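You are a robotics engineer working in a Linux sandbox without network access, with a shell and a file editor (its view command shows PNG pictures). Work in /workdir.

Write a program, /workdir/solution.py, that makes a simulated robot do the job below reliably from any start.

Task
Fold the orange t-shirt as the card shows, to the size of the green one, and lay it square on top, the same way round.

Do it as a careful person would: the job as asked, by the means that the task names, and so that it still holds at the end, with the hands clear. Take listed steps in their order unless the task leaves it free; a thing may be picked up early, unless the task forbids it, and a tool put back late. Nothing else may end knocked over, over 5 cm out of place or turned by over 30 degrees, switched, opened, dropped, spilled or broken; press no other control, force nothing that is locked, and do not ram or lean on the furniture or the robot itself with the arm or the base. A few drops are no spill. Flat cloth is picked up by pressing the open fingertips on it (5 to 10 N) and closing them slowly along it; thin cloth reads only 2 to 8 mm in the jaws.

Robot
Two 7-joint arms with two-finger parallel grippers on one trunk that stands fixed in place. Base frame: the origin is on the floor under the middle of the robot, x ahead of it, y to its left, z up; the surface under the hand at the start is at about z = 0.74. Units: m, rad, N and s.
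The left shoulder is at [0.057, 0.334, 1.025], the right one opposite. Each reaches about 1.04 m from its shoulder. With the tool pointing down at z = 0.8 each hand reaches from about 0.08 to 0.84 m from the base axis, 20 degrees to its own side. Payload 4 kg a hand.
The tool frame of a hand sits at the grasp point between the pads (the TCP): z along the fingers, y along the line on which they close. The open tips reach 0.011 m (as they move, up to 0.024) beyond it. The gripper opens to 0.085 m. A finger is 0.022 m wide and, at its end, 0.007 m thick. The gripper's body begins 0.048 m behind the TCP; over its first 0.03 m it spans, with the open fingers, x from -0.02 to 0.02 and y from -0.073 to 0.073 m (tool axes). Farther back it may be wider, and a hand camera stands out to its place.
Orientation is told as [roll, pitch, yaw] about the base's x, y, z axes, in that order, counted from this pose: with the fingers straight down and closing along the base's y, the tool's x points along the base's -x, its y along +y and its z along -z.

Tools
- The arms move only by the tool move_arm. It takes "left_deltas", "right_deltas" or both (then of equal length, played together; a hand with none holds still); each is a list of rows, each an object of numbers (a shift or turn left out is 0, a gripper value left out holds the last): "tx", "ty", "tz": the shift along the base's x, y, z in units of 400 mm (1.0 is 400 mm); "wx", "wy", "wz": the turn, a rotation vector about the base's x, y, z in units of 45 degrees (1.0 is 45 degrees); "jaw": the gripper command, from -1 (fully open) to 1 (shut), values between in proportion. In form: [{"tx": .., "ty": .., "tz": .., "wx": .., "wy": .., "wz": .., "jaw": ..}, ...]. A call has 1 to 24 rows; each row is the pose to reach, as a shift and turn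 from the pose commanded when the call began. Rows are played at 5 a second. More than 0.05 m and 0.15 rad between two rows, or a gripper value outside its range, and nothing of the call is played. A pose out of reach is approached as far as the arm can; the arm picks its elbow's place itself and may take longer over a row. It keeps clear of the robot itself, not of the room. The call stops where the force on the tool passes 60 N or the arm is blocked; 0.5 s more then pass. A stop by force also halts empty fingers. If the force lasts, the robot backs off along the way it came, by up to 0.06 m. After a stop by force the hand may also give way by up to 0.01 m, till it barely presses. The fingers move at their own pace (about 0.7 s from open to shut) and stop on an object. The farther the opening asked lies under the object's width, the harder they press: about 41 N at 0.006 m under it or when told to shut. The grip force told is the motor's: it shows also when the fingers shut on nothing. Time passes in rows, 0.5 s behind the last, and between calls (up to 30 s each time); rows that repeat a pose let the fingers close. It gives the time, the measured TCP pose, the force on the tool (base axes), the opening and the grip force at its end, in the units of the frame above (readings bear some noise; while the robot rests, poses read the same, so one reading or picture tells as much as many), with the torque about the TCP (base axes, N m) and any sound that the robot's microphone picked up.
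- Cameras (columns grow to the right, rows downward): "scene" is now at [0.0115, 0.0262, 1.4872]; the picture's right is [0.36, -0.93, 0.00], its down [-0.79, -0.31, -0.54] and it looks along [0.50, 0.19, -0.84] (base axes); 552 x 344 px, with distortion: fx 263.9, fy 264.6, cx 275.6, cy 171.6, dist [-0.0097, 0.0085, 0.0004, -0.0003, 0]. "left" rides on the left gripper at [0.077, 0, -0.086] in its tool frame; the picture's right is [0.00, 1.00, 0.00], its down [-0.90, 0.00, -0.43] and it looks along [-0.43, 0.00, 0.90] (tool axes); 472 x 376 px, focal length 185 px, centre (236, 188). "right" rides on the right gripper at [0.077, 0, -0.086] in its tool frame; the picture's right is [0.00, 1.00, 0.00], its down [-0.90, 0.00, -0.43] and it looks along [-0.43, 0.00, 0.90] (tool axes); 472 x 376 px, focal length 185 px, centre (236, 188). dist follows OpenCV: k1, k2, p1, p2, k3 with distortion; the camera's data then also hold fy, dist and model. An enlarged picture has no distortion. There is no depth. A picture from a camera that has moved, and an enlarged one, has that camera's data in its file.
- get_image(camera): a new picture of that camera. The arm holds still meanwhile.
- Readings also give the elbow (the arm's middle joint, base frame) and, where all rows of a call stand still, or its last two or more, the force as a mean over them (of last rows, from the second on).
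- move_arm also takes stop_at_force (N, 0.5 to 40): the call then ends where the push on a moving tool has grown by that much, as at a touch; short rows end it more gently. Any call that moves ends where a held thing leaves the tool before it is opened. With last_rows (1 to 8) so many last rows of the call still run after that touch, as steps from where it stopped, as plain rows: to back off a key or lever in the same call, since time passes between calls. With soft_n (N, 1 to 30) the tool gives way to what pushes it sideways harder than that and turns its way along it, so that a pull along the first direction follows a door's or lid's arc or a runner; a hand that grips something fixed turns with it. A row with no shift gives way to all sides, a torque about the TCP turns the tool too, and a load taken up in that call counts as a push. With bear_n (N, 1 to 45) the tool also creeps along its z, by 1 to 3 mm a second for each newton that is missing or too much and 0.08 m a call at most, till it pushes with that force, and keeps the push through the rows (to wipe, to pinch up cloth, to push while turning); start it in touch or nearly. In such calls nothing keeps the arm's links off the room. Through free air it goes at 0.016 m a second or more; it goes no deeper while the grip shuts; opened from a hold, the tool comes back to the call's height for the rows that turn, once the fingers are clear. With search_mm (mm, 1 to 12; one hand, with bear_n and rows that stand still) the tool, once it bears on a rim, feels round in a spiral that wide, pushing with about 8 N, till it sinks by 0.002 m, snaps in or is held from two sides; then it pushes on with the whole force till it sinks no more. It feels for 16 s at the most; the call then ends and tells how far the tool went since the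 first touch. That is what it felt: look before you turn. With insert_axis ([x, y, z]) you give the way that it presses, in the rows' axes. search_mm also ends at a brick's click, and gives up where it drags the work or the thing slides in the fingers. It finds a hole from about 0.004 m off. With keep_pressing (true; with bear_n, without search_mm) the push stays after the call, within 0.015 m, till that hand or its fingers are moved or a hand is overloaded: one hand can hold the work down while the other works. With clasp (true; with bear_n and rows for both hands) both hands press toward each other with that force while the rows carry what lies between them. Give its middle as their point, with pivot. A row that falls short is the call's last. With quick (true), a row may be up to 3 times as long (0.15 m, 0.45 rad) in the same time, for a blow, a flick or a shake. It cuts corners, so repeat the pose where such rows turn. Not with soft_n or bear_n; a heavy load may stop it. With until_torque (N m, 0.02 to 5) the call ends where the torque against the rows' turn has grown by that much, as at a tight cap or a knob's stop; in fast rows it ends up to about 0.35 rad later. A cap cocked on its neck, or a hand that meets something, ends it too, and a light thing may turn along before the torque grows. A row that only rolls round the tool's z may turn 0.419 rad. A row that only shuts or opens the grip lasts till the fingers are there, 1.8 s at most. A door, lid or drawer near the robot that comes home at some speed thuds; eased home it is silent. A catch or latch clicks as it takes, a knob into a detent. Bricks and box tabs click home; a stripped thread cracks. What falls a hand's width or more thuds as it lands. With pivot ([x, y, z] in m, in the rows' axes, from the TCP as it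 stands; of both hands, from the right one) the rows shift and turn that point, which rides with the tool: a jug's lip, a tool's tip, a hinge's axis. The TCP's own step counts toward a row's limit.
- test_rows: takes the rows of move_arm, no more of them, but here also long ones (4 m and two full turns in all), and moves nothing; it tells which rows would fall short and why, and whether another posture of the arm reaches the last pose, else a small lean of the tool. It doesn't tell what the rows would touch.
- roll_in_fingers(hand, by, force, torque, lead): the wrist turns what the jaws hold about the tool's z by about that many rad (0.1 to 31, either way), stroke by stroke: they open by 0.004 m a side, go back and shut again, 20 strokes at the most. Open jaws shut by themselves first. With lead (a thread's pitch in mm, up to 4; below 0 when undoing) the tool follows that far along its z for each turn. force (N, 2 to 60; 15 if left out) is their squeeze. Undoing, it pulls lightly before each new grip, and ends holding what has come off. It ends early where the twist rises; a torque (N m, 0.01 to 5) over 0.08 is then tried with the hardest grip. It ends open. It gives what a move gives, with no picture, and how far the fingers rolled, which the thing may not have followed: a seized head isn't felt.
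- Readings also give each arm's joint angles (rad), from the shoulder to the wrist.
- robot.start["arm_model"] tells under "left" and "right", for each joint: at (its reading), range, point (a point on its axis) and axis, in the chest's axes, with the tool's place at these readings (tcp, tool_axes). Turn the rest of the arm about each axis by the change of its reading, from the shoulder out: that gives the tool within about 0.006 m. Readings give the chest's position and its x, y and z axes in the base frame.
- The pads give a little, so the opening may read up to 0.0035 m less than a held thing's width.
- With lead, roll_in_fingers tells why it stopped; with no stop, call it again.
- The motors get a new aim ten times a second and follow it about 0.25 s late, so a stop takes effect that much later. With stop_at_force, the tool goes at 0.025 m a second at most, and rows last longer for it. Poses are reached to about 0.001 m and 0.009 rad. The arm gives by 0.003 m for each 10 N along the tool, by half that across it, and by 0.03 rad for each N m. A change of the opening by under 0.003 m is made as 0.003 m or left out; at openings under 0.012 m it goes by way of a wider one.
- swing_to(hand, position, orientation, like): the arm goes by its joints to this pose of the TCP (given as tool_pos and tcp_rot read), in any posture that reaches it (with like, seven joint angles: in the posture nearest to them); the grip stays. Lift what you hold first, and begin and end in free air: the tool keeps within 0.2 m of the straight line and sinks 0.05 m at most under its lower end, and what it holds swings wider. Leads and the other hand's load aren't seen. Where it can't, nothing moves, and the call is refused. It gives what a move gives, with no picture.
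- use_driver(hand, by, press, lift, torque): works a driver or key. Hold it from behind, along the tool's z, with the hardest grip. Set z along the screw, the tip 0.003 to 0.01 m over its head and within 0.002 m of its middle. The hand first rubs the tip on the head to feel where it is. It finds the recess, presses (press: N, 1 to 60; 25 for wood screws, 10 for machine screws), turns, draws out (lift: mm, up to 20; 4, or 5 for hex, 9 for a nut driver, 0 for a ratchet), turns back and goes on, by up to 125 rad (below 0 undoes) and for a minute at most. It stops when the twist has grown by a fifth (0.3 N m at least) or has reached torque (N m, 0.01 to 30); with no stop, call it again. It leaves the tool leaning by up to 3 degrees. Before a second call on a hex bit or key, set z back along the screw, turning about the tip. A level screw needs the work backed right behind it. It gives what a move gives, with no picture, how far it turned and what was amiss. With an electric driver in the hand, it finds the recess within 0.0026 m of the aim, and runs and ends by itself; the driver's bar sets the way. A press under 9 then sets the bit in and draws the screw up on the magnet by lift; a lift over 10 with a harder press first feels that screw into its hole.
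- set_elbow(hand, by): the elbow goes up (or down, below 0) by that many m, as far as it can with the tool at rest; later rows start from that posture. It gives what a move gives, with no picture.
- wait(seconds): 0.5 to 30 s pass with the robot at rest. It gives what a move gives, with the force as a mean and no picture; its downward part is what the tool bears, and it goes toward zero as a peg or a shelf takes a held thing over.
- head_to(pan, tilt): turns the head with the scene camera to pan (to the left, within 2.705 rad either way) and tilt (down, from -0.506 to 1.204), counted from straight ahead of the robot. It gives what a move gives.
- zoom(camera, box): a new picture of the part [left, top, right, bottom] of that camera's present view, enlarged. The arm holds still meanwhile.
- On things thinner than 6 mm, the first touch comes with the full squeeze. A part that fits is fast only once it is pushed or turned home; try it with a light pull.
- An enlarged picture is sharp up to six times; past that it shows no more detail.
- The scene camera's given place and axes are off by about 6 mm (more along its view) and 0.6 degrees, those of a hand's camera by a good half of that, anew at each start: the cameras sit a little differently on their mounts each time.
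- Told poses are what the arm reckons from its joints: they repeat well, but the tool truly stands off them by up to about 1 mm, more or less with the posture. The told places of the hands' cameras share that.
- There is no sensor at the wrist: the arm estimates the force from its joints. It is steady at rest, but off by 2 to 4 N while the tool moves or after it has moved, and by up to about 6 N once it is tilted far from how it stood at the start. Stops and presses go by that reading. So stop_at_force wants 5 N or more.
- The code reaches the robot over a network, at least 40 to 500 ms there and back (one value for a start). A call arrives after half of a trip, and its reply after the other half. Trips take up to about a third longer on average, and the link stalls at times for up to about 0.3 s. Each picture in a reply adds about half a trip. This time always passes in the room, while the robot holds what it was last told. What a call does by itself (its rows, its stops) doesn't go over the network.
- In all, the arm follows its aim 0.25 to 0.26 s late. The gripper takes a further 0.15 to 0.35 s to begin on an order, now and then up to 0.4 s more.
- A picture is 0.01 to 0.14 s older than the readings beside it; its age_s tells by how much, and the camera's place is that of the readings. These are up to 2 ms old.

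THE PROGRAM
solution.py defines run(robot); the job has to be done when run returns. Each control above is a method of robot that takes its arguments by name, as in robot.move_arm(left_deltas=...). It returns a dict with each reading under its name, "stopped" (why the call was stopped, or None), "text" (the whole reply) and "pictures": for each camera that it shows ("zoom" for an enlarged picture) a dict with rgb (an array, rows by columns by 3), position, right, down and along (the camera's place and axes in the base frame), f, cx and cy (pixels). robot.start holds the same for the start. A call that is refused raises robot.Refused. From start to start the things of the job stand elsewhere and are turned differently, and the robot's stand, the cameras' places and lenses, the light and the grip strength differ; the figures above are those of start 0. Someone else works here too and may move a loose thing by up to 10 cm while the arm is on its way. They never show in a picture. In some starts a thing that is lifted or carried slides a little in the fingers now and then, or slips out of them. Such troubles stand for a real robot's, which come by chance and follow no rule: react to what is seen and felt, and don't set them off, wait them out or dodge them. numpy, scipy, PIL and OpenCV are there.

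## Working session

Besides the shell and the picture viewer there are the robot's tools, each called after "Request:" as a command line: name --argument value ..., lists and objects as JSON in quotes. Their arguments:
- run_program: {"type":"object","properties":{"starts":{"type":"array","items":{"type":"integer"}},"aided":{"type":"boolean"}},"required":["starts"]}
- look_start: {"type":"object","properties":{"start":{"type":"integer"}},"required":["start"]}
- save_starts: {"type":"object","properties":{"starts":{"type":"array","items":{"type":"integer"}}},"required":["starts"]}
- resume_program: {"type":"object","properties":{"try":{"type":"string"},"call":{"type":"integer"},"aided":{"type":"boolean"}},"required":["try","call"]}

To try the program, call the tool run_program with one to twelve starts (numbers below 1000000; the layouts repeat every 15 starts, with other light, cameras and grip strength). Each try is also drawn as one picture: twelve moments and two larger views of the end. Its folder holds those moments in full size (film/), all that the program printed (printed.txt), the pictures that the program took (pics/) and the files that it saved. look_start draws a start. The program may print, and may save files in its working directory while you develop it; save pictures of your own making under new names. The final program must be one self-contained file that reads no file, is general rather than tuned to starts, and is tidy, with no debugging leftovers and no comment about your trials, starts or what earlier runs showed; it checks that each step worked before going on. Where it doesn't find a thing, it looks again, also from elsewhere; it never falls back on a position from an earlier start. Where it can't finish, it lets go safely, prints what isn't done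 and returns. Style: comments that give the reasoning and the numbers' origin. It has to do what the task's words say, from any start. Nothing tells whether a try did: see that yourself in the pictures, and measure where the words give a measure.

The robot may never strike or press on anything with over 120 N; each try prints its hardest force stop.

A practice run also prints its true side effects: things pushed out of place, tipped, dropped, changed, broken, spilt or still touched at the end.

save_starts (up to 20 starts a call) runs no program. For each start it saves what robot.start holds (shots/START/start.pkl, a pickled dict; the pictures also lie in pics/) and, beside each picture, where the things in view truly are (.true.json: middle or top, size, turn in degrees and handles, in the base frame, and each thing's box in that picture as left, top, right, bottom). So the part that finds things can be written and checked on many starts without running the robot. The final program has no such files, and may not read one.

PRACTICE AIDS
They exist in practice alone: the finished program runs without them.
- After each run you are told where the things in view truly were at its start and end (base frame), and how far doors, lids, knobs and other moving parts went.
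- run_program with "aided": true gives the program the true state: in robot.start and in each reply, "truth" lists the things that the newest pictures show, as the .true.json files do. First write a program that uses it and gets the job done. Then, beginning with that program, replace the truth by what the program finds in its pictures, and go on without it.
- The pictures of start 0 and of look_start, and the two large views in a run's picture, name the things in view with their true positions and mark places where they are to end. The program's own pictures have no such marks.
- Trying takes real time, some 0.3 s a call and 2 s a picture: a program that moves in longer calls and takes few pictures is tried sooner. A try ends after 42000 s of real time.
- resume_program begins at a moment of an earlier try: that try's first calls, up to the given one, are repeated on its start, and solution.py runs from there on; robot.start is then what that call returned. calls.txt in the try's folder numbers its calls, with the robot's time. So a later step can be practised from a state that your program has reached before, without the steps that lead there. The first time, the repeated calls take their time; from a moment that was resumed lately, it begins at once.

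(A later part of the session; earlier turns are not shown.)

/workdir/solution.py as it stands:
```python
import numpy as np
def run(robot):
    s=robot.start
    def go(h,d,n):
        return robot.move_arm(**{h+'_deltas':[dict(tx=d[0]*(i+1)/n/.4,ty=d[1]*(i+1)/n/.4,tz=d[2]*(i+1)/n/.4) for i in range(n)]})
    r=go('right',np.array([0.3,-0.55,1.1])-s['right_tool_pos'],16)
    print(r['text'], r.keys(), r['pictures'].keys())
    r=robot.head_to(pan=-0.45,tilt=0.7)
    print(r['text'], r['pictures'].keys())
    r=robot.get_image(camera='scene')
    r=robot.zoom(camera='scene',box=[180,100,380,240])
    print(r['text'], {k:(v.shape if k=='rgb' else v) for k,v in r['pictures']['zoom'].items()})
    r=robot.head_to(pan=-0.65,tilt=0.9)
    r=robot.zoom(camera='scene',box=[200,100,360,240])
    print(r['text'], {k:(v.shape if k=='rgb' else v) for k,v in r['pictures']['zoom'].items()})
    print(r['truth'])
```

View /tmp/a.png

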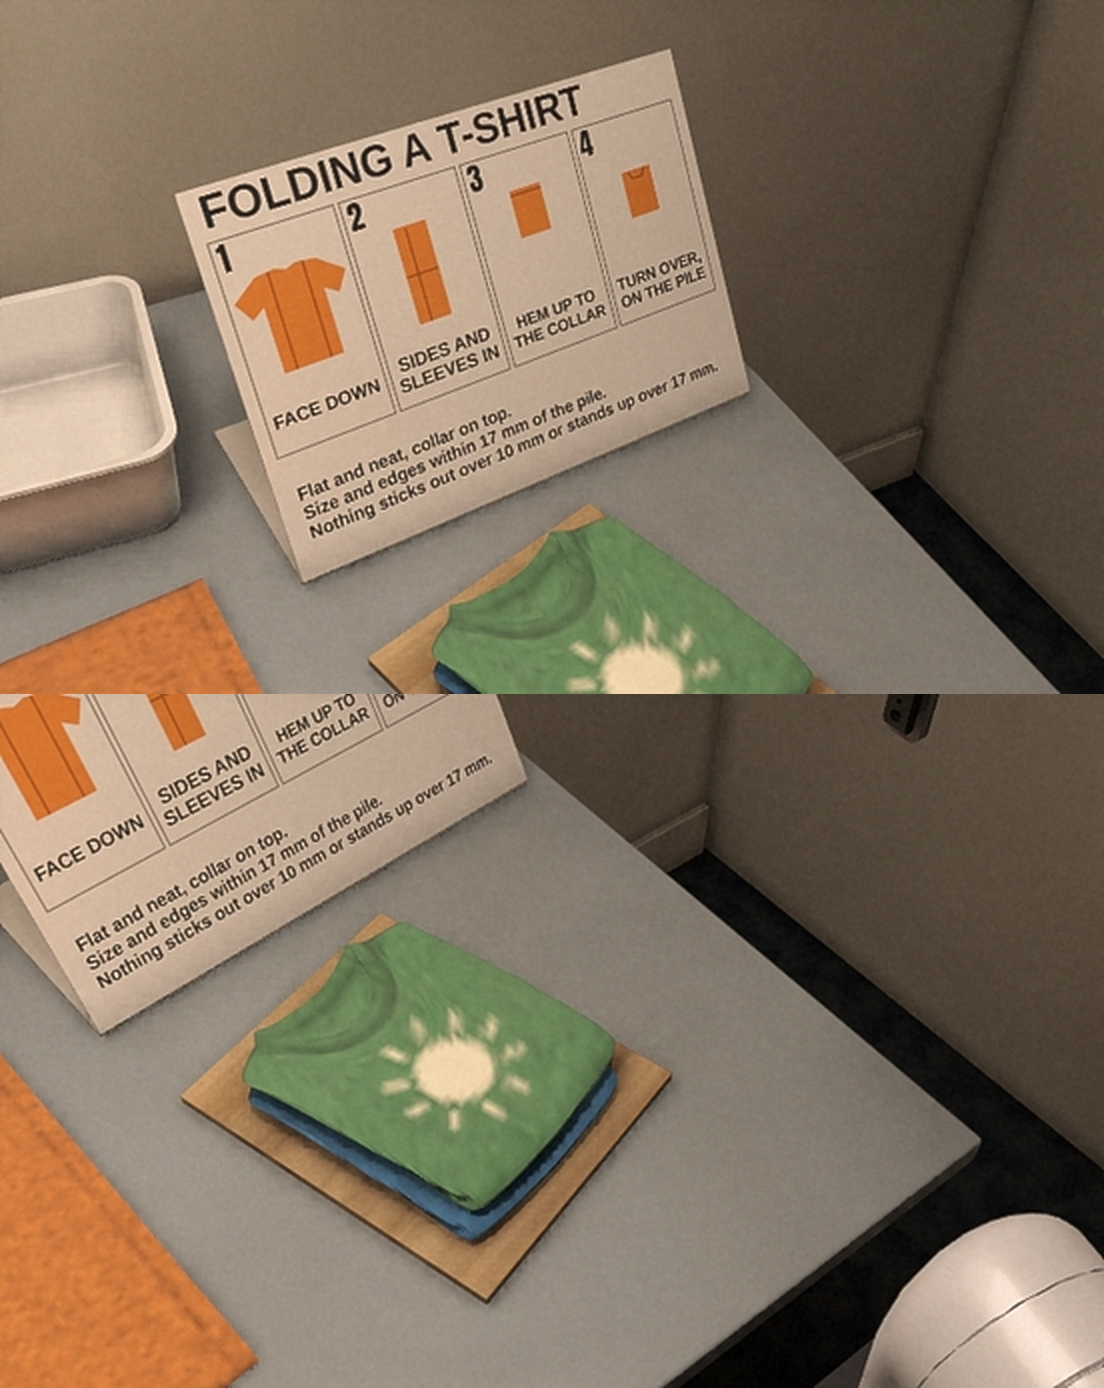

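```bash
mkdir -p /workdir/dev; cd /workdir/dev; cat > viz.py <<'EOF'
import numpy as np, cv2, json, glob, os
from PIL import Image
def load(path):
    p=json.load(open(path[:-4]+'.json'))
    p={k:(np.array(v) if isinstance(v,list) else v) for k,v in p.items()}
    p['rgb']=np.array(Image.open(path).convert('RGB'))
    return p
def project(p,P):
    d=np.asarray(P,float)-p['position']
    z=d@p['along']; x=d@p['right']/z; y=d@p['down']/z
    if 'dist' in p and p['dist'] is not None:
        k1,k2,p1,p2,k3=p['dist']; r2=x*x+y*y; k=1+k1*r2+k2*r2**2+k3*r2**3
        x,y=x*k+2*p1*x*y+p2*(r2+2*x*x), y*k+p1*(r2+2*y*y)+2*p2*x*y
    u=p['cx']+p['f']*x; v=p['cy']+p.get('fy',p['f'])*y
    u=np.where(z>0,u,-1e4)
    return np.stack([u,v],-1)
def top(p,z=0.744,x=(0.15,0.95),y=(-0.6,0.65),res=0.001,grid=0.1):
    xs=np.arange(x[1],x[0],-res); ys=np.arange(y[1],y[0],-res)
    X,Y=np.meshgrid(xs,ys,indexing='ij')
    uv=project(p,np.stack([X,Y,np.full_like(X,z)],-1)).astype(np.float32)
    im=cv2.remap(p['rgb'],uv[...,0]-0.5,uv[...,1]-0.5,cv2.INTER_CUBIC)
    if grid:
        for gx in np.arange(np.ceil(x[0]/grid)*grid,x[1],grid):
            r=int(round((x[1]-gx)/res)); cv2.putText(im,'%.2f'%gx,(0,r),0,0.4,(255,255,0),1)
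            for gy in np.arange(np.ceil(y[0]/grid)*grid,y[1],grid):
                c=int(round((y[1]-gy)/res)); cv2.drawMarker(im,(c,r),(0,255,255),cv2.MARKER_CROSS,7,1)
                cv2.putText(im,'%.2f'%gy,(c-15,10),0,0.4,(255,255,0),1)
    return im
def sheet(ims,cols,out,scale=1.0):
    h=max(i.shape[0] for i in ims); w=max(i.shape[1] for i in ims)
    rows=(len(ims)+cols-1)//cols
    W=np.zeros((rows*h,cols*w,3),np.uint8)
    for k,i in enumerate(ims): W[k//cols*h:k//cols*h+i.shape[0],k%cols*w:k%cols*w+i.shape[1]]=i
    if scale!=1: W=cv2.resize(W,None,fx=scale,fy=scale,interpolation=cv2.INTER_AREA if scale<1 else cv2.INTER_CUBIC)
    Image.fromarray(W).save(out)
EOF
python3 -c "
from viz import *
ims=[top(load(f'../shots/{i}/pics/000_scene.png'),x=(0.05,1.1),y=(-0.7,0.85),res=0.002) for i in (0,2,3,4,6,14)]
sheet(ims,2,'/tmp/a.png')
"
```

```text
(no output)
```

View /tmp/a.png

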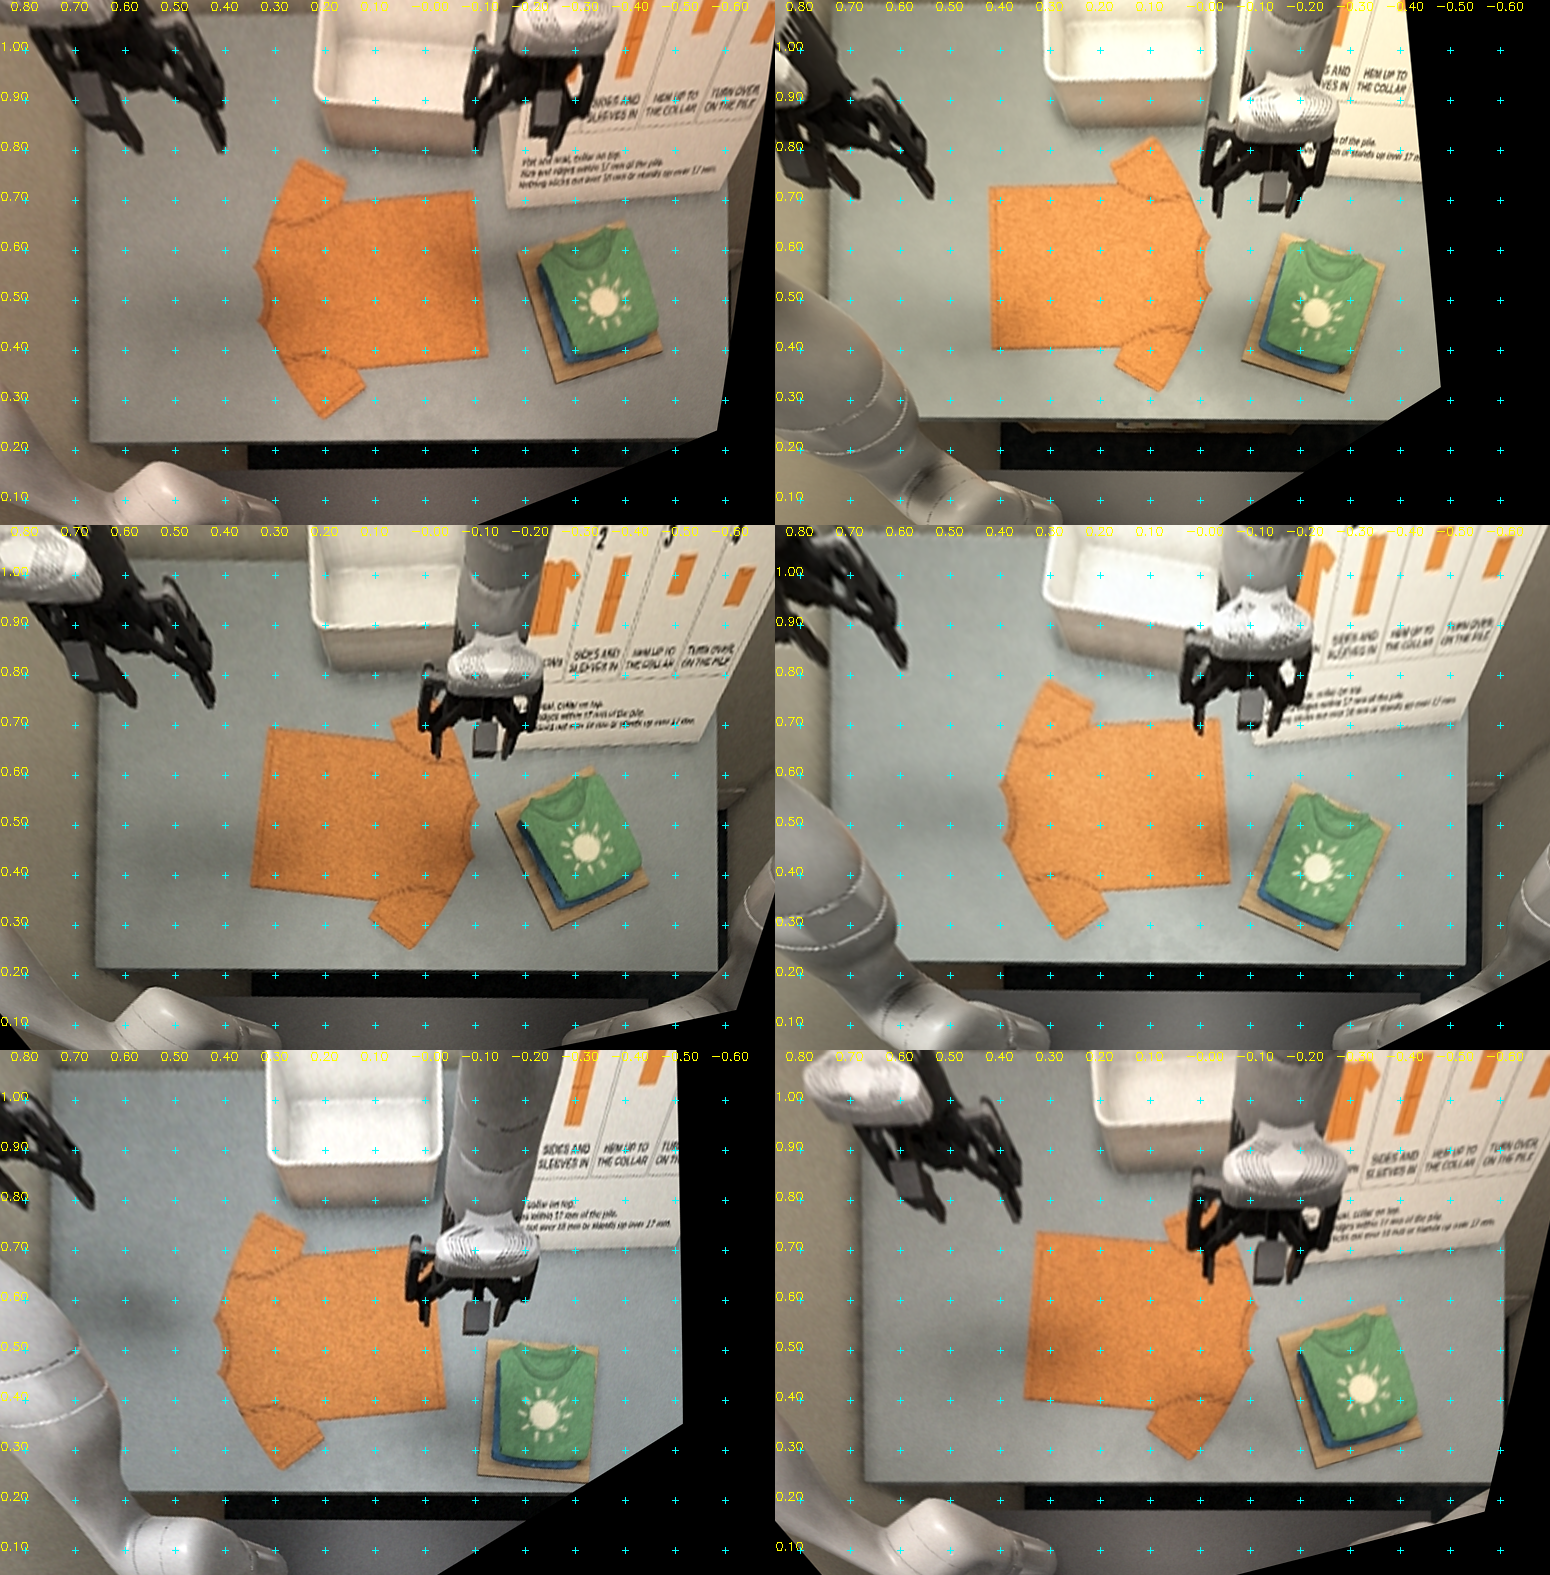

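```bash
cd /workdir/dev; cat > lib0.py <<'EOF'
import numpy as np, cv2, time
from scipy.spatial.transform import Rotation as Rot, Slerp
R0=Rot.from_matrix(np.diag([-1.,1,-1]))
HANDS=('left','right')
def ori(yaw,lean=(0,0)):
    """yaw in degrees; lean: horizontal vector (deg) toward which the wrist leans."""
    lx,ly=np.radians(lean)
    return Rot.from_rotvec([-ly,lx,0])*Rot.from_euler('z',yaw,degrees=True)*R0
def tip_len(w):
    s=w/2/0.057-0.087
    return 0.024-0.057*(1-np.sqrt(1-s*s))
def jaw(w): return float(np.clip(1-2*w/0.085,-1,1))
class Bot:
    def __init__(s,robot):
        s.r=robot; s.last=robot.start; s.w={h:(0 if robot.start[h+'_finger_force']>5 else robot.start[h+'_grip_width']) for h in HANDS}; s.n=0
    def pos(s,h): return np.array(s.last[h+'_tool_pos'])
    def rot(s,h): return Rot.from_euler('xyz',s.last[h+'_tcp_rot'])*R0
    def force(s,h): return np.array(s.last[h+'_ft_force'])
    def call(s,name,**kw):
        r=getattr(s.r,name)(**kw); s.n+=1
        if 'left_tool_pos' in r: s.last=r
        return r
    def show(s,tag):
        l=s.last
        print('[%d] %-10s t=%.1f'%(s.n,tag,l['time']),'stop:',l['stopped'])
        for h in HANDS:
            print('     ',h[0],l[h+'_tool_pos'],np.round(np.degrees(l[h+'_tcp_rot']),1),'F',l[h+'_ft_force'],'w',l[h+'_grip_width'],l[h+'_finger_force'],'q',l[h+'_joint angles'])
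        ex=[x for x in l['text'].split('\n') if not x.startswith(('left_','right_','time','chest','head','left joints','right joints'))]
        if ex: print('      ',ex)
    def rows(s,h,poses):
        p0,r0=s.pos(h),s.rot(h); out=[]
        for p,r,w in poses:
            d=(np.array(p)-p0)/0.4; v=(r*r0.inv()).as_rotvec()/(np.pi/4)
            row=dict(tx=d[0],ty=d[1],tz=d[2],wx=v[0],wy=v[1],wz=v[2]); row={k:float(x) for k,x in row.items()}
            if w is not None: row['jaw']=jaw(w); s.w[h]=w
            out.append(row)
        return out
    def play(s,paths,**kw):
        n=len(next(iter(paths.values())))
        k=-(-n//24); size=-(-n//k)
        for i in range(0,n,size):
            r=s.call('move_arm',**{h+'_deltas':s.rows(h,p[i:i+size]) for h,p in paths.items()},**kw)
            if r['stopped']: break
        return r
    def go(s,step=0.04,turn=0.13,**ways):
        """each hand: list of (pos,rot,w) waypoints (equal counts)"""
        ways={h:(w if isinstance(w,list) else [w]) for h,w in ways.items()}
        cur={h:(s.pos(h),s.rot(h)) for h in ways}; paths={h:[] for h in ways}
        for k in range(len(next(iter(ways.values())))):
            n=1; tg={}
            for h in ways:
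                p,r,w=ways[h][k]; p=cur[h][0] if p is None else np.array(p,float); r=cur[h][1] if r is None else r
                tg[h]=(p,r,w)
                n=max(n,int(np.ceil(np.linalg.norm(p-cur[h][0])/step)),int(np.ceil((r*cur[h][1].inv()).magnitude()/turn)))
            for h in ways:
                p,r,w=tg[h]; v=(r*cur[h][1].inv()).as_rotvec()
                for i in range(1,n+1):
                    paths[h].append((cur[h][0]+(p-cur[h][0])*i/n,Rot.from_rotvec(v*i/n)*cur[h][1],w))
                cur[h]=(p,r)
        return s.play(paths)
    def still(s,hands,ws,**kw):
        return s.call('move_arm',**{h+'_deltas':[dict(jaw=jaw(w)) for w in ws] for h in hands},**kw)
    def zoom_at(s,P,size,cam='scene'):
        if cam=='scene':
            if getattr(s,'head',None)!=s.last['head pan, tilt']:
                s.scene=s.call('get_image',camera='scene')['pictures']['scene']; s.head=s.last['head pan, tilt']
            p=s.scene
        else: p=s.call('get_image',camera=cam)['pictures'][cam]
        d=np.array(P)-p['position']; z=d@p['along']; u=p['cx']+p['f']*(d@p['right'])/z; v=p['cy']+p['f']*(d@p['down'])/z
        H,W=p['rgb'].shape[:2]; a=p['f']*size/z/2; b=a*H/W
        u=np.clip(u,a,W-a); v=np.clip(v,b,H-b)
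        return s.call('zoom',camera=cam,box=[int(u-a),int(v-b),int(u+a),int(v+b)])['pictures']['zoom']
def shirt_truth(r):
    return [t for t in r['truth'] if t['name'].startswith('orange')][0]
EOF
cat > e1.py <<'EOF'
def run(robot):
    b=Bot(robot); T=shirt_truth(robot.start)
    oc=np.array(T['own_corners']); hem=(oc[0]+oc[1])/2; U=np.array(T['neck'])-hem; U[2]=0; U/=np.linalg.norm(U)
    V=np.array([U[1],-U[0],0]); V*=np.sign(V[0])
    def S(u,v,z): p=hem+u*U+v*V; p[2]=0.74+z; return p
    yaw=np.degrees(np.arctan2(V[1],V[0]))-90
    b.call('head_to',pan=0.2,tilt=1.0)
    w=0.04
    A=S(0.025,-0.1665+0.015,0); B=S(0.32,-0.215,0)
    up=lambda z:np.array([0,0,z])
    b.go(right=(A+up(0.08),ori(yaw),w),left=(B+up(0.08),ori(yaw),w)); b.show('above')
    b.go(right=(A+up(0.035),None,w),left=(B+up(0.035),None,w)); b.show('near')
    for h in HANDS:
        b.call('move_arm',**{h+'_deltas':[dict(tz=-0.002*i/0.4) for i in range(1,13)]},stop_at_force=5); b.show('touch')
    b.zoom_at(A,0.25); b.zoom_at(B,0.25)
    b.still(HANDS,[w]*3+list(np.linspace(w,0,10))+[0]*3,bear_n=7); b.show('pinch')
    b.zoom_at(A,0.25); b.zoom_at(B,0.25)
    b.go(right=(b.pos('right')+up(0.03),None,None),left=(b.pos('left')+up(0.03),None,None),step=0.01); b.show('lift')
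    b.zoom_at(A,0.25); b.zoom_at(B,0.25)
    b.call('get_image',camera='left');b.call('get_image',camera='right')
    print(shirt_truth(b.last))
EOF
cat lib0.py e1.py > ../solution.py
```

```text
(no output)
```

Request:
run_program --starts '[0]' --aided true

```text
start 0: the program ran to its end; ended at 27 s after 16 calls; force stops 0; side effects: ts tee is still touched; picture: runs/003_start0/film.png
truly, at the start (base frame, m): orange t-shirt middle [0.53, 0.116, 0.742], its own corners (two of the hem, then the upper outer ends) [[0.715, -0.101, 0.742], [0.383, -0.129, 0.742], [0.268, 0.209, 0.743], [0.771, 0.252, 0.743]], the middle of its top edge [0.512, 0.318, 0.742], 100% lying open; folded green t-shirt middle [0.492, -0.331, 0.78], turned -72.0 degrees; folded blue t-shirt middle [0.49, -0.325, 0.759], turned -75.0 degrees; pile board middle [0.489, -0.329, 0.744], turned -74.0 degrees; folding card middle [0.787, -0.369, 0.873], turned -86.0 degrees
truly, at the end (base frame, m): orange t-shirt middle [0.508, 0.112, 0.746], its own corners (two of the hem, then the upper outer ends) [[0.692, -0.106, 0.742], [0.389, -0.121, 0.77], [0.288, 0.206, 0.756], [0.749, 0.247, 0.742]], the middle of its top edge [0.489, 0.313, 0.742], 100% lying open; folded blue t-shirt middle [0.49, -0.325, 0.759], turned -75.0 degrees; folded green t-shirt middle [0.492, -0.331, 0.78], turned -72.0 degrees; pile board middle [0.489, -0.329, 0.744], turned -74.0 degrees
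1854, 0.7746] [  0.    0.2 -85.1] F [0.2, -0.8, -1.4] w 0.0403 0.1 q [-0.251, 0.965, -1.211, 2.346, 1.309, 0.925, 2.737]
      r [0.3959, -0.1028, 0.7751] [  0.2  -0.2 -85.3] F [1.4, 0.5, -0.3] w 0.0403 0.0 q [0.471, 0.66, -0.175, 1.986, 0.225, 0.513, 0.846]
[4] touch      t=8.4 stop: stopped in row 7 (left hand): the force on the tool changed by as much as was asked; the commanded pose now lies on the row's line, as far along as the tool got
      l [0.3078, 0.1854, 0.765] [  0.    0.2 -85.1] F [-0.7, -0.2, 1.4] w 0.0403 0.9 q [-0.237, 0.986, -1.183, 2.349, 1.349, 0.915, 2.71]
      r [0.3963, -0.1028, 0.7756] [  0.2  -0.1 -85.3] F [1.5, 0.5, -0.1] w 0.0403 0.0 q [0.471, 0.66, -0.175, 1.986, 0.225, 0.511, 0.846]
       ["stopped in row 7 (left hand): the force on the tool changed by as much as was asked; the commanded pose now lies on the row's line, as far along as the tool got"]
[5] touch      t=10.8 stop: stopped in row 8 (right hand): the force on the tool changed by as much as was asked; the commanded pose now lies on the row's line, as far along as the tool got
      l [0.3078, 0.1855, 0.7653] [  0.    0.2 -85.1] F [-0.5, -0.5, 0.6] w 0.0403 0.2 q [-0.239, 0.984, -1.183, 2.349, 1.349, 0.915, 2.71]
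      r [0.3967, -0.1025, 0.7646] [  0.3  -0.1 -85.3] F [1.0, 0.9, 1.1] w 0.0403 0.0 q [0.478, 0.682, -0.164, 1.991, 0.234, 0.482, 0.838]
       ["stopped in row 8 (right hand): the force on the tool changed by as much as was asked; the commanded pose now lies on the row's line, as far along as the tool got"]
[9] pinch      t=22.1 stop: None
      l [0.3079, 0.1849, 0.7663] [ -0.1   0.  -85.1] F [-1.4, -0.9, 7.5] w 0.0032 24.4 q [-0.243, 0.983, -1.187, 2.349, 1.346, 0.913, 2.716]
      r [0.3976, -0.1017, 0.7658] [  0.3   0.2 -85.5] F [1.0, 3.9, 7.8] w 0.0038 11.7 q [0.469, 0.681, -0.171, 1.991, 0.232, 0.482, 0.841]
[12] lift       t=24.9 stop: None
      l [0.3077, 0.1853, 0.7942] [ -0.1   0.1 -84.9] F [0.4, -1.0, -0.5] w 0.0032 40.8 q [-0.288, 0.923, -1.267, 2.33, 1.222, 0.942, 2.801]
      r [0.3961, -0.1027, 0.794] [  0.1   0.1 -85.5] F [1.0, 2.1, -0.2] w 0.0038 11.4 q [0.45, 0.62, -0.199, 1.976, 0.215, 0.562, 0.855]
{'name': 'orange t-shirt', 'centre': [0.508, 0.112, 0.746], 'corners': [[0.39, -0.122, 0.782], [0.692, -0.106, 0.742], [0.749, 0.247, 0.742], [0.302, 0.239, 0.758]], 'top_z': 0.783, 'own_corners': [[0.692, -0.106, 0.742], [0.389, -0.121, 0.77], [0.288, 0.206, 0.756], [0.749, 0.247, 0.742]], 'lies_open': 1.0, 'neck': [0.489, 0.313, 0.742]}
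```

```bash
cd /workdir; d=$(ls -d runs/* | tail -1); cat $d/printed.txt; ls $d/pics
```

```text
[2] above      t=4.8 stop: None
      l [0.3071, 0.1853, 0.82] [  0.    0.2 -85.2] F [0.5, 0.3, -1.1] w 0.0403 0.1 q [-0.333, 0.883, -1.356, 2.306, 1.126, 0.997, 2.869]
      r [0.3956, -0.1032, 0.8197] [  0.2  -0.1 -85.4] F [2.2, 2.1, -0.1] w 0.0403 0.1 q [0.447, 0.564, -0.206, 1.958, 0.19, 0.637, 0.876]
[3] near       t=6.0 stop: None
      l [0.307, 0.1854, 0.7746] [  0.    0.2 -85.1] F [0.2, -0.8, -1.4] w 0.0403 0.1 q [-0.251, 0.965, -1.211, 2.346, 1.309, 0.925, 2.737]
      r [0.3959, -0.1028, 0.7751] [  0.2  -0.2 -85.3] F [1.4, 0.5, -0.3] w 0.0403 0.0 q [0.471, 0.66, -0.175, 1.986, 0.225, 0.513, 0.846]
[4] touch      t=8.4 stop: stopped in row 7 (left hand): the force on the tool changed by as much as was asked; the commanded pose now lies on the row's line, as far along as the tool got
      l [0.3078, 0.1854, 0.765] [  0.    0.2 -85.1] F [-0.7, -0.2, 1.4] w 0.0403 0.9 q [-0.237, 0.986, -1.183, 2.349, 1.349, 0.915, 2.71]
      r [0.3963, -0.1028, 0.7756] [  0.2  -0.1 -85.3] F [1.5, 0.5, -0.1] w 0.0403 0.0 q [0.471, 0.66, -0.175, 1.986, 0.225, 0.511, 0.846]
       ["stopped in row 7 (left hand): the force on the tool changed by as much as was asked; the commanded pose now lies on the row's line, as far along as the tool got"]
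[5] touch      t=10.8 stop: stopped in row 8 (right hand): the force on the tool changed by as much as was asked; the commanded pose now lies on the row's line, as far along as the tool got
      l [0.3078, 0.1855, 0.7653] [  0.    0.2 -85.1] F [-0.5, -0.5, 0.6] w 0.0403 0.2 q [-0.239, 0.984, -1.183, 2.349, 1.349, 0.915, 2.71]
      r [0.3967, -0.1025, 0.7646] [  0.3  -0.1 -85.3] F [1.0, 0.9, 1.1] w 0.0403 0.0 q [0.478, 0.682, -0.164, 1.991, 0.234, 0.482, 0.838]
       ["stopped in row 8 (right hand): the force on the tool changed by as much as was asked; the commanded pose now lies on the row's line, as far along as the tool got"]
[9] pinch      t=22.1 stop: None
      l [0.3079, 0.1849, 0.7663] [ -0.1   0.  -85.1] F [-1.4, -0.9, 7.5] w 0.0032 24.4 q [-0.243, 0.983, -1.187, 2.349, 1.346, 0.913, 2.716]
      r [0.3976, -0.1017, 0.7658] [  0.3   0.2 -85.5] F [1.0, 3.9, 7.8] w 0.0038 11.7 q [0.469, 0.681, -0.171, 1.991, 0.232, 0.482, 0.841]
[12] lift       t=24.9 stop: None
      l [0.3077, 0.1853, 0.7942] [ -0.1   0.1 -84.9] F [0.4, -1.0, -0.5] w 0.0032 40.8 q [-0.288, 0.923, -1.267, 2.33, 1.222, 0.942, 2.801]
      r [0.3961, -0.1027, 0.794] [  0.1   0.1 -85.5] F [1.0, 2.1, -0.2] w 0.0038 11.4 q [0.45, 0.62, -0.199, 1.976, 0.215, 0.562, 0.855]
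{'name': 'orange t-shirt', 'centre': [0.508, 0.112, 0.746], 'corners': [[0.39, -0.122, 0.782], [0.692, -0.106, 0.742], [0.749, 0.247, 0.742], [0.302, 0.239, 0.758]], 'top_z': 0.783, 'own_corners': [[0.692, -0.106, 0.742], [0.389, -0.121, 0.77], [0.288, 0.206, 0.756], [0.749, 0.247, 0.742]], 'lies_open': 1.0, 'neck': [0.489, 0.313, 0.742]}
000_left.json
000_left.png
000_right.json
000_right.png
000_scene.json
000_scene.png
007_scene.json
007_scene.png
008_zoom.json
008_zoom.png
009_zoom.json
009_zoom.png
012_zoom.json
012_zoom.png
013_zoom.json
013_zoom.png
015_zoom.json
015_zoom.png
016_zoom.json
016_zoom.png
017_left.json
017_left.png
018_right.json
018_right.png
```

```bash
cd /workdir/dev; cat > sh.py <<'EOF'
import sys,glob
from viz import *
# usage: sh.py rundir cols pattern...
d=sys.argv[1]; cols=int(sys.argv[2]); pats=sys.argv[3:] or ['zoom']
fs=[f for f in sorted(glob.glob(d+'/pics/*.png')) if any(p in os.path.basename(f) for p in pats) and not os.path.basename(f).startswith('000')]
ims=[]
for f in fs:
    im=np.array(Image.open(f).convert('RGB')); cv2.putText(im,os.path.basename(f)[:-4],(2,14),0,0.5,(255,255,0),1); ims.append(im)
sheet(ims,cols,'/tmp/a.png',float(os.environ.get('SC',1)))
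EOF
python3 sh.py ../runs/003_start0 2 zoom left right; cat ../runs/003_start0/calls.txt; ls -l --time-style=full-iso ../runs/003_start0/pics | head -30
```

```text
1 1.3 s head_to
2 4.8 s move_arm
3 6.0 s move_arm
4 8.4 s move_arm
5 10.8 s move_arm
6 11.2 s get_image
7 11.8 s zoom
8 12.4 s zoom
9 22.1 s move_arm
10 22.5 s zoom
11 23.0 s zoom
12 24.9 s move_arm
13 25.3 s zoom
14 25.8 s zoom
15 26.4 s get_image
16 27.0 s get_image
total 2996
-rw-r--r-- 1 agent agent    196 1970-01-01 00:00:00.000000000 +0000 000_left.json
-rw-r--r-- 1 agent agent 201272 1970-01-01 00:00:00.000000000 +0000 000_left.png
-rw-r--r-- 1 agent agent    196 1970-01-01 00:00:00.000000000 +0000 000_right.json
-rw-r--r-- 1 agent agent 241370 1970-01-01 00:00:00.000000000 +0000 000_right.png
-rw-r--r-- 1 agent agent    277 1970-01-01 00:00:00.000000000 +0000 000_scene.json
-rw-r--r-- 1 agent agent 290578 1970-01-01 00:00:00.000000000 +0000 000_scene.png
-rw-r--r-- 1 agent agent    274 1970-01-01 00:00:00.000000000 +0000 007_scene.json
-rw-r--r-- 1 agent agent 285658 1970-01-01 00:00:00.000000000 +0000 007_scene.png
-rw-r--r-- 1 agent agent    197 1970-01-01 00:00:00.000000000 +0000 008_zoom.json
-rw-r--r-- 1 agent agent 263099 1970-01-01 00:00:00.000000000 +0000 008_zoom.png
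-rw-r--r-- 1 agent agent    197 1970-01-01 00:00:00.000000000 +0000 009_zoom.json
-rw-r--r-- 1 agent agent 268246 1970-01-01 00:00:00.000000000 +0000 009_zoom.png
-rw-r--r-- 1 agent agent    196 1970-01-01 00:00:00.000000000 +0000 012_zoom.json
-rw-r--r-- 1 agent agent 262788 1970-01-01 00:00:00.000000000 +0000 012_zoom.png
-rw-r--r-- 1 agent agent    196 1970-01-01 00:00:00.000000000 +0000 013_zoom.json
-rw-r--r-- 1 agent agent 265880 1970-01-01 00:00:00.000000000 +0000 013_zoom.png
-rw-r--r-- 1 agent agent    197 1970-01-01 00:00:00.000000000 +0000 015_zoom.json
-rw-r--r-- 1 agent agent 260113 1970-01-01 00:00:00.000000000 +0000 015_zoom.png
-rw-r--r-- 1 agent agent    197 1970-01-01 00:00:00.000000000 +0000 016_zoom.json
-rw-r--r-- 1 agent agent 262375 1970-01-01 00:00:00.000000000 +0000 016_zoom.png
-rw-r--r-- 1 agent agent    198 1970-01-01 00:00:00.000000000 +0000 017_left.json
-rw-r--r-- 1 agent agent 188972 1970-01-01 00:00:00.000000000 +0000 017_left.png
-rw-r--r-- 1 agent agent    198 1970-01-01 00:00:00.000000000 +0000 018_right.json
-rw-r--r-- 1 agent agent 201219 1970-01-01 00:00:00.000000000 +0000 018_right.png
```

View /tmp/a.png

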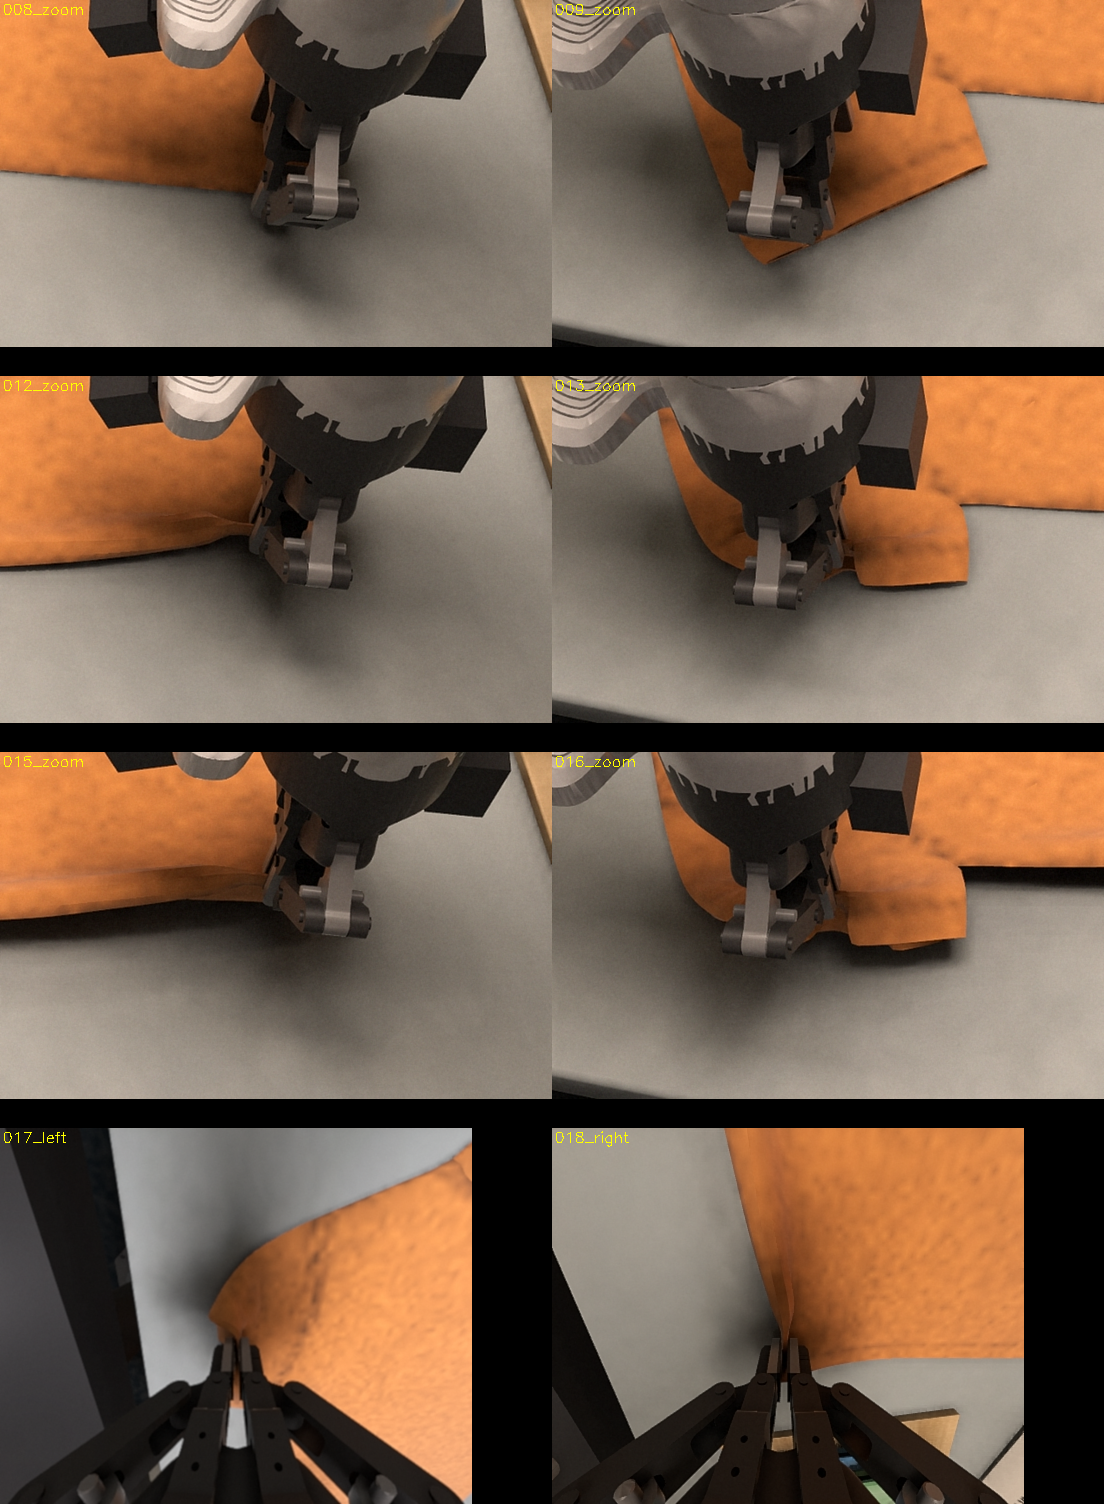

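Request:
save_starts --starts '[15,30,45,60,75,90,105,120,135,150,165]'

```text
shots/15: start.pkl, pics/000_scene.true.json, pics/000_right.true.json, pics/000_left.true.json
shots/30: start.pkl, pics/000_scene.true.json, pics/000_right.true.json, pics/000_left.true.json
shots/45: start.pkl, pics/000_scene.true.json, pics/000_right.true.json, pics/000_left.true.json
shots/60: start.pkl, pics/000_scene.true.json, pics/000_right.true.json, pics/000_left.true.json
shots/75: start.pkl, pics/000_scene.true.json, pics/000_right.true.json, pics/000_left.true.json
shots/90: start.pkl, pics/000_scene.true.json, pics/000_right.true.json, pics/000_left.true.json
shots/105: start.pkl, pics/000_scene.true.json, pics/000_right.true.json, pics/000_left.true.json
shots/120: start.pkl, pics/000_scene.true.json, pics/000_right.true.json, pics/000_left.true.json
shots/135: start.pkl, pics/000_scene.true.json, pics/000_right.true.json, pics/000_left.true.json
shots/150: start.pkl, pics/000_scene.true.json, pics/000_right.true.json, pics/000_left.true.json
shots/165: start.pkl, pics/000_scene.true.json, pics/000_right.true.json, pics/000_left.true.json
```

```bash
cd /workdir; which gcc g++ cc clang; python3 -c "
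import pickle,json
for i in range(0,166,15):
    s=pickle.load(open(f'shots/{i}/start.pkl','rb'))
    t=json.load(open(f'shots/{i}/pics/000_scene.true.json'))['things']
    print(i,s['pictures']['scene']['f'],s['pictures']['scene']['cx'],s['pictures']['left']['f'],s['left_tool_pos'],s['head pan, tilt'],t[0]['own_corners'],[(x['centre'],x['yaw'],x['size']) for x in t if 'green' in x['name']])
"; python3 -c "import numba" ; python3 -c "import scipy,cv2,numpy;print(scipy.__version__,cv2.__version__,numpy.__version__)"
```

```text
0 263.9 275.6 184.7 [0.4643, 0.2828, 1.0713] [0.37, 1.005] [[0.715, -0.101, 0.742], [0.383, -0.129, 0.742], [0.268, 0.209, 0.743], [0.771, 0.252, 0.743]] [([0.492, -0.331, 0.78], -72.0, [0.189, 0.229, 0.021])]
15 257.4 275.6 184.7 [0.4493, 0.3061, 1.0452] [0.244, 1.018] [[0.715, -0.101, 0.742], [0.383, -0.129, 0.742], [0.268, 0.209, 0.743], [0.771, 0.252, 0.743]] [([0.492, -0.331, 0.78], -72.0, [0.189, 0.229, 0.021])]
30 209.2 275.6 184.7 [0.5415, 0.3412, 0.9866] [0.18, 1.016] [[0.715, -0.101, 0.742], [0.383, -0.129, 0.742], [0.268, 0.209, 0.743], [0.771, 0.252, 0.743]] [([0.492, -0.331, 0.78], -72.0, [0.189, 0.229, 0.021])]
45 206.8 275.6 184.7 [0.4501, 0.3042, 1.047] [0.258, 1.019] [[0.715, -0.101, 0.742], [0.383, -0.129, 0.742], [0.268, 0.209, 0.743], [0.771, 0.252, 0.743]] [([0.492, -0.331, 0.78], -72.0, [0.189, 0.229, 0.021])]
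60 289.7 275.6 184.7 [0.5059, 0.3069, 1.0046] [0.482, 0.995] [[0.715, -0.101, 0.742], [0.383, -0.129, 0.742], [0.268, 0.209, 0.743], [0.771, 0.252, 0.743]] [([0.492, -0.331, 0.78], -72.0, [0.189, 0.229, 0.021])]
75 217.5 275.6 184.7 [0.4623, 0.2859, 1.0703] [0.574, 1.018] [[0.715, -0.101, 0.742], [0.383, -0.129, 0.742], [0.268, 0.209, 0.743], [0.771, 0.252, 0.743]] [([0.492, -0.331, 0.78], -72.0, [0.189, 0.229, 0.021])]
90 255.1 275.6 184.7 [0.4604, 0.2893, 1.0746] [0.401, 1.038] [[0.715, -0.101, 0.742], [0.383, -0.129, 0.742], [0.268, 0.209, 0.743], [0.771, 0.252, 0.743]] [([0.492, -0.331, 0.78], -72.0, [0.189, 0.229, 0.021])]
105 219.8 275.6 184.7 [0.5397, 0.3485, 1.0175] [0.19, 1.011] [[0.715, -0.101, 0.742], [0.383, -0.129, 0.742], [0.268, 0.209, 0.743], [0.771, 0.252, 0.743]] [([0.492, -0.331, 0.78], -72.0, [0.189, 0.229, 0.021])]
120 288.6 275.6 184.7 [0.4698, 0.2737, 1.0137] [0.267, 0.96] [[0.715, -0.101, 0.742], [0.383, -0.129, 0.742], [0.268, 0.209, 0.743], [0.771, 0.252, 0.743]] [([0.492, -0.331, 0.78], -72.0, [0.189, 0.229, 0.021])]
135 216.1 275.6 184.7 [0.4673, 0.2782, 1.0393] [0.25, 1.018] [[0.715, -0.101, 0.742], [0.383, -0.129, 0.742], [0.268, 0.209, 0.743], [0.771, 0.252, 0.743]] [([0.492, -0.331, 0.78], -72.0, [0.189, 0.229, 0.021])]
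150 213.9 275.6 184.7 [0.4585, 0.2924, 1.0712] [0.286, 1.03] [[0.715, -0.101, 0.742], [0.383, -0.129, 0.742], [0.268, 0.209, 0.743], [0.771, 0.252, 0.743]] [([0.492, -0.331, 0.78], -72.0, [0.189, 0.229, 0.021])]
165 286.1 275.6 184.7 [0.5116, 0.3623, 1.0621] [0.089, 1.002] [[0.715, -0.101, 0.742], [0.383, -0.129, 0.742], [0.268, 0.209, 0.743], [0.771, 0.252, 0.743]] [([0.492, -0.331, 0.78], -72.0, [0.189, 0.229, 0.021])]
1.16.1 4.12.0 2.3.5which: no gcc in (/usr/local/sbin:/usr/local/bin:/usr/sbin:/usr/bin:/sbin:/bin)
which: no g++ in (/usr/local/sbin:/usr/local/bin:/usr/sbin:/usr/bin:/sbin:/bin)
which: no cc in (/usr/local/sbin:/usr/local/bin:/usr/sbin:/usr/bin:/sbin:/bin)
which: no clang in (/usr/local/sbin:/usr/local/bin:/usr/sbin:/usr/bin:/sbin:/bin)
Traceback (most recent call last):
  File "<string>", line 1, in <module>
    import numba
ModuleNotFoundError: No module named 'numba'
```

```bash
cd /workdir/dev; python3 - <<'EOF'
s=open('lib0.py').read()
s=s.replace("print('[%d] %-10s t=%.1f'%(s.n,tag,l['time']),'stop:',l['stopped'])","print('[%d] %-10s t=%.1f wall=%.0f'%(s.n,tag,l['time'],time.time()-s.t0),'stop:',l['stopped'])")
s=s.replace("s.r=robot; s.last","s.t0=time.time(); s.r=robot; s.last")
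s=s.replace("l[h+'_finger_force'],'q',l[h+'_joint angles'])","l[h+'_finger_force'])")
s+='''
def up(z): return np.array([0,0,z])
def tr(b):
    T=shirt_truth(b.last); print('      truth',T['own_corners'],'neck',T['neck'],'top',T['top_z'],'c',T['centre'],T['lies_open'])
class Frame:
    def __init__(s,T):
        oc=np.array(T['own_corners']); s.hem=(oc[0]+oc[1])/2; U=np.array(T['neck'])-s.hem; U[2]=0; s.U=U/np.linalg.norm(U)
        V=np.array([s.U[1],-s.U[0],0]); s.V=V*np.sign(V[0]); s.yaw=np.degrees(np.arctan2(s.V[1],s.V[0]))
    def __call__(s,u,v,z=0):
        p=s.hem+u*s.U+v*s.V; p[2]=0.74+z; return p
def pinch(b,hs,w,shift,n=6,force=7):
    rows={}
    for h in hs:
        r=[dict(jaw=jaw(w))]*3
        for i in range(1,n+1):
            d=np.array(shift[h])*i/n/0.4
            r.append(dict(tx=float(d[0]),ty=float(d[1]),jaw=jaw(w*(1-i/n))))
        r+= [r[-1]]*2
        rows[h+'_deltas']=r; b.w[h]=0
    return b.call('move_arm',**rows,bear_n=force)
'''
open('lib0.py','w').write(s)
EOF
cat > e2.py <<'EOF'
def run(robot):
    b=Bot(robot); S=Frame(shirt_truth(robot.start))
    var={263.9:0,257.4:1,209.2:2,206.8:3}[robot.start['pictures']['scene']['f']]
    w=[0.03,0.03,0.03,0.02][var]; lean=[0,40,0,0][var]; along=var==2
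    print('variant',var)
    yaw=S.yaw-(90 if not along else 0); a=0.098
    e=0.004+w/2 if not along else 0.012
    G={'right':(0.025 if not along else 0.035,-0.1665+e),'left':(0.32,-0.235+e)}
    z0=0.0045+tip_len(w)
    b.go(**{h:[(S(*G[h],0.08),ori(yaw),w),(S(*G[h],z0+0.02),None,w),(S(*G[h],z0),None,w)] for h in G}); b.show('above')
    sh=S.V*(0 if along else w/2-0.002)
    pinch(b,HANDS,w,{h:sh for h in G}); b.show('pinch'); tr(b)
    paths={h:[] for h in G}; N=16
    for h in G:
        u,v=G[h]; v+=(0 if along else w/2-0.002); r=-a-v
        for i in range(1,N+1):
            t=i/N; th=np.pi*t
            R=ori(yaw,(S.V*lean*t)[:2])
            tip=S(u,-a-r*np.cos(th),0.002+0.012*t+max(r*0.75,0.035)*np.sin(th))
            paths[h].append((tip-R.apply([0,0,0.024]),R,None))
    b.play({h:p[:10] for h,p in paths.items()}); b.show('mid'); tr(b)
    b.call('get_image',camera='left');b.call('get_image',camera='right')
    b.play({h:p[10:] for h,p in paths.items()}); b.show('over'); tr(b)
    b.call('get_image',camera='left');b.call('get_image',camera='right')
    b.go(**{h:[(None,None,0.03),(b.pos(h)+up(0.02)+S.V*0.01,None,0.03),(b.pos(h)+up(0.05)+S.V*0.02,None,0.03),(S(G[h][0]+(0.15 if h=='left' else -0.15),0,0.22),ori(yaw),0.03)] for h in G}); b.show('clear'); tr(b)
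    b.zoom_at(S(0.22,0),0.7)
    b.call('get_image',camera='left');b.call('get_image',camera='right')
    b.show('end')
EOF
cat lib0.py e2.py > ../solution.py
```

```text
(no output)
```

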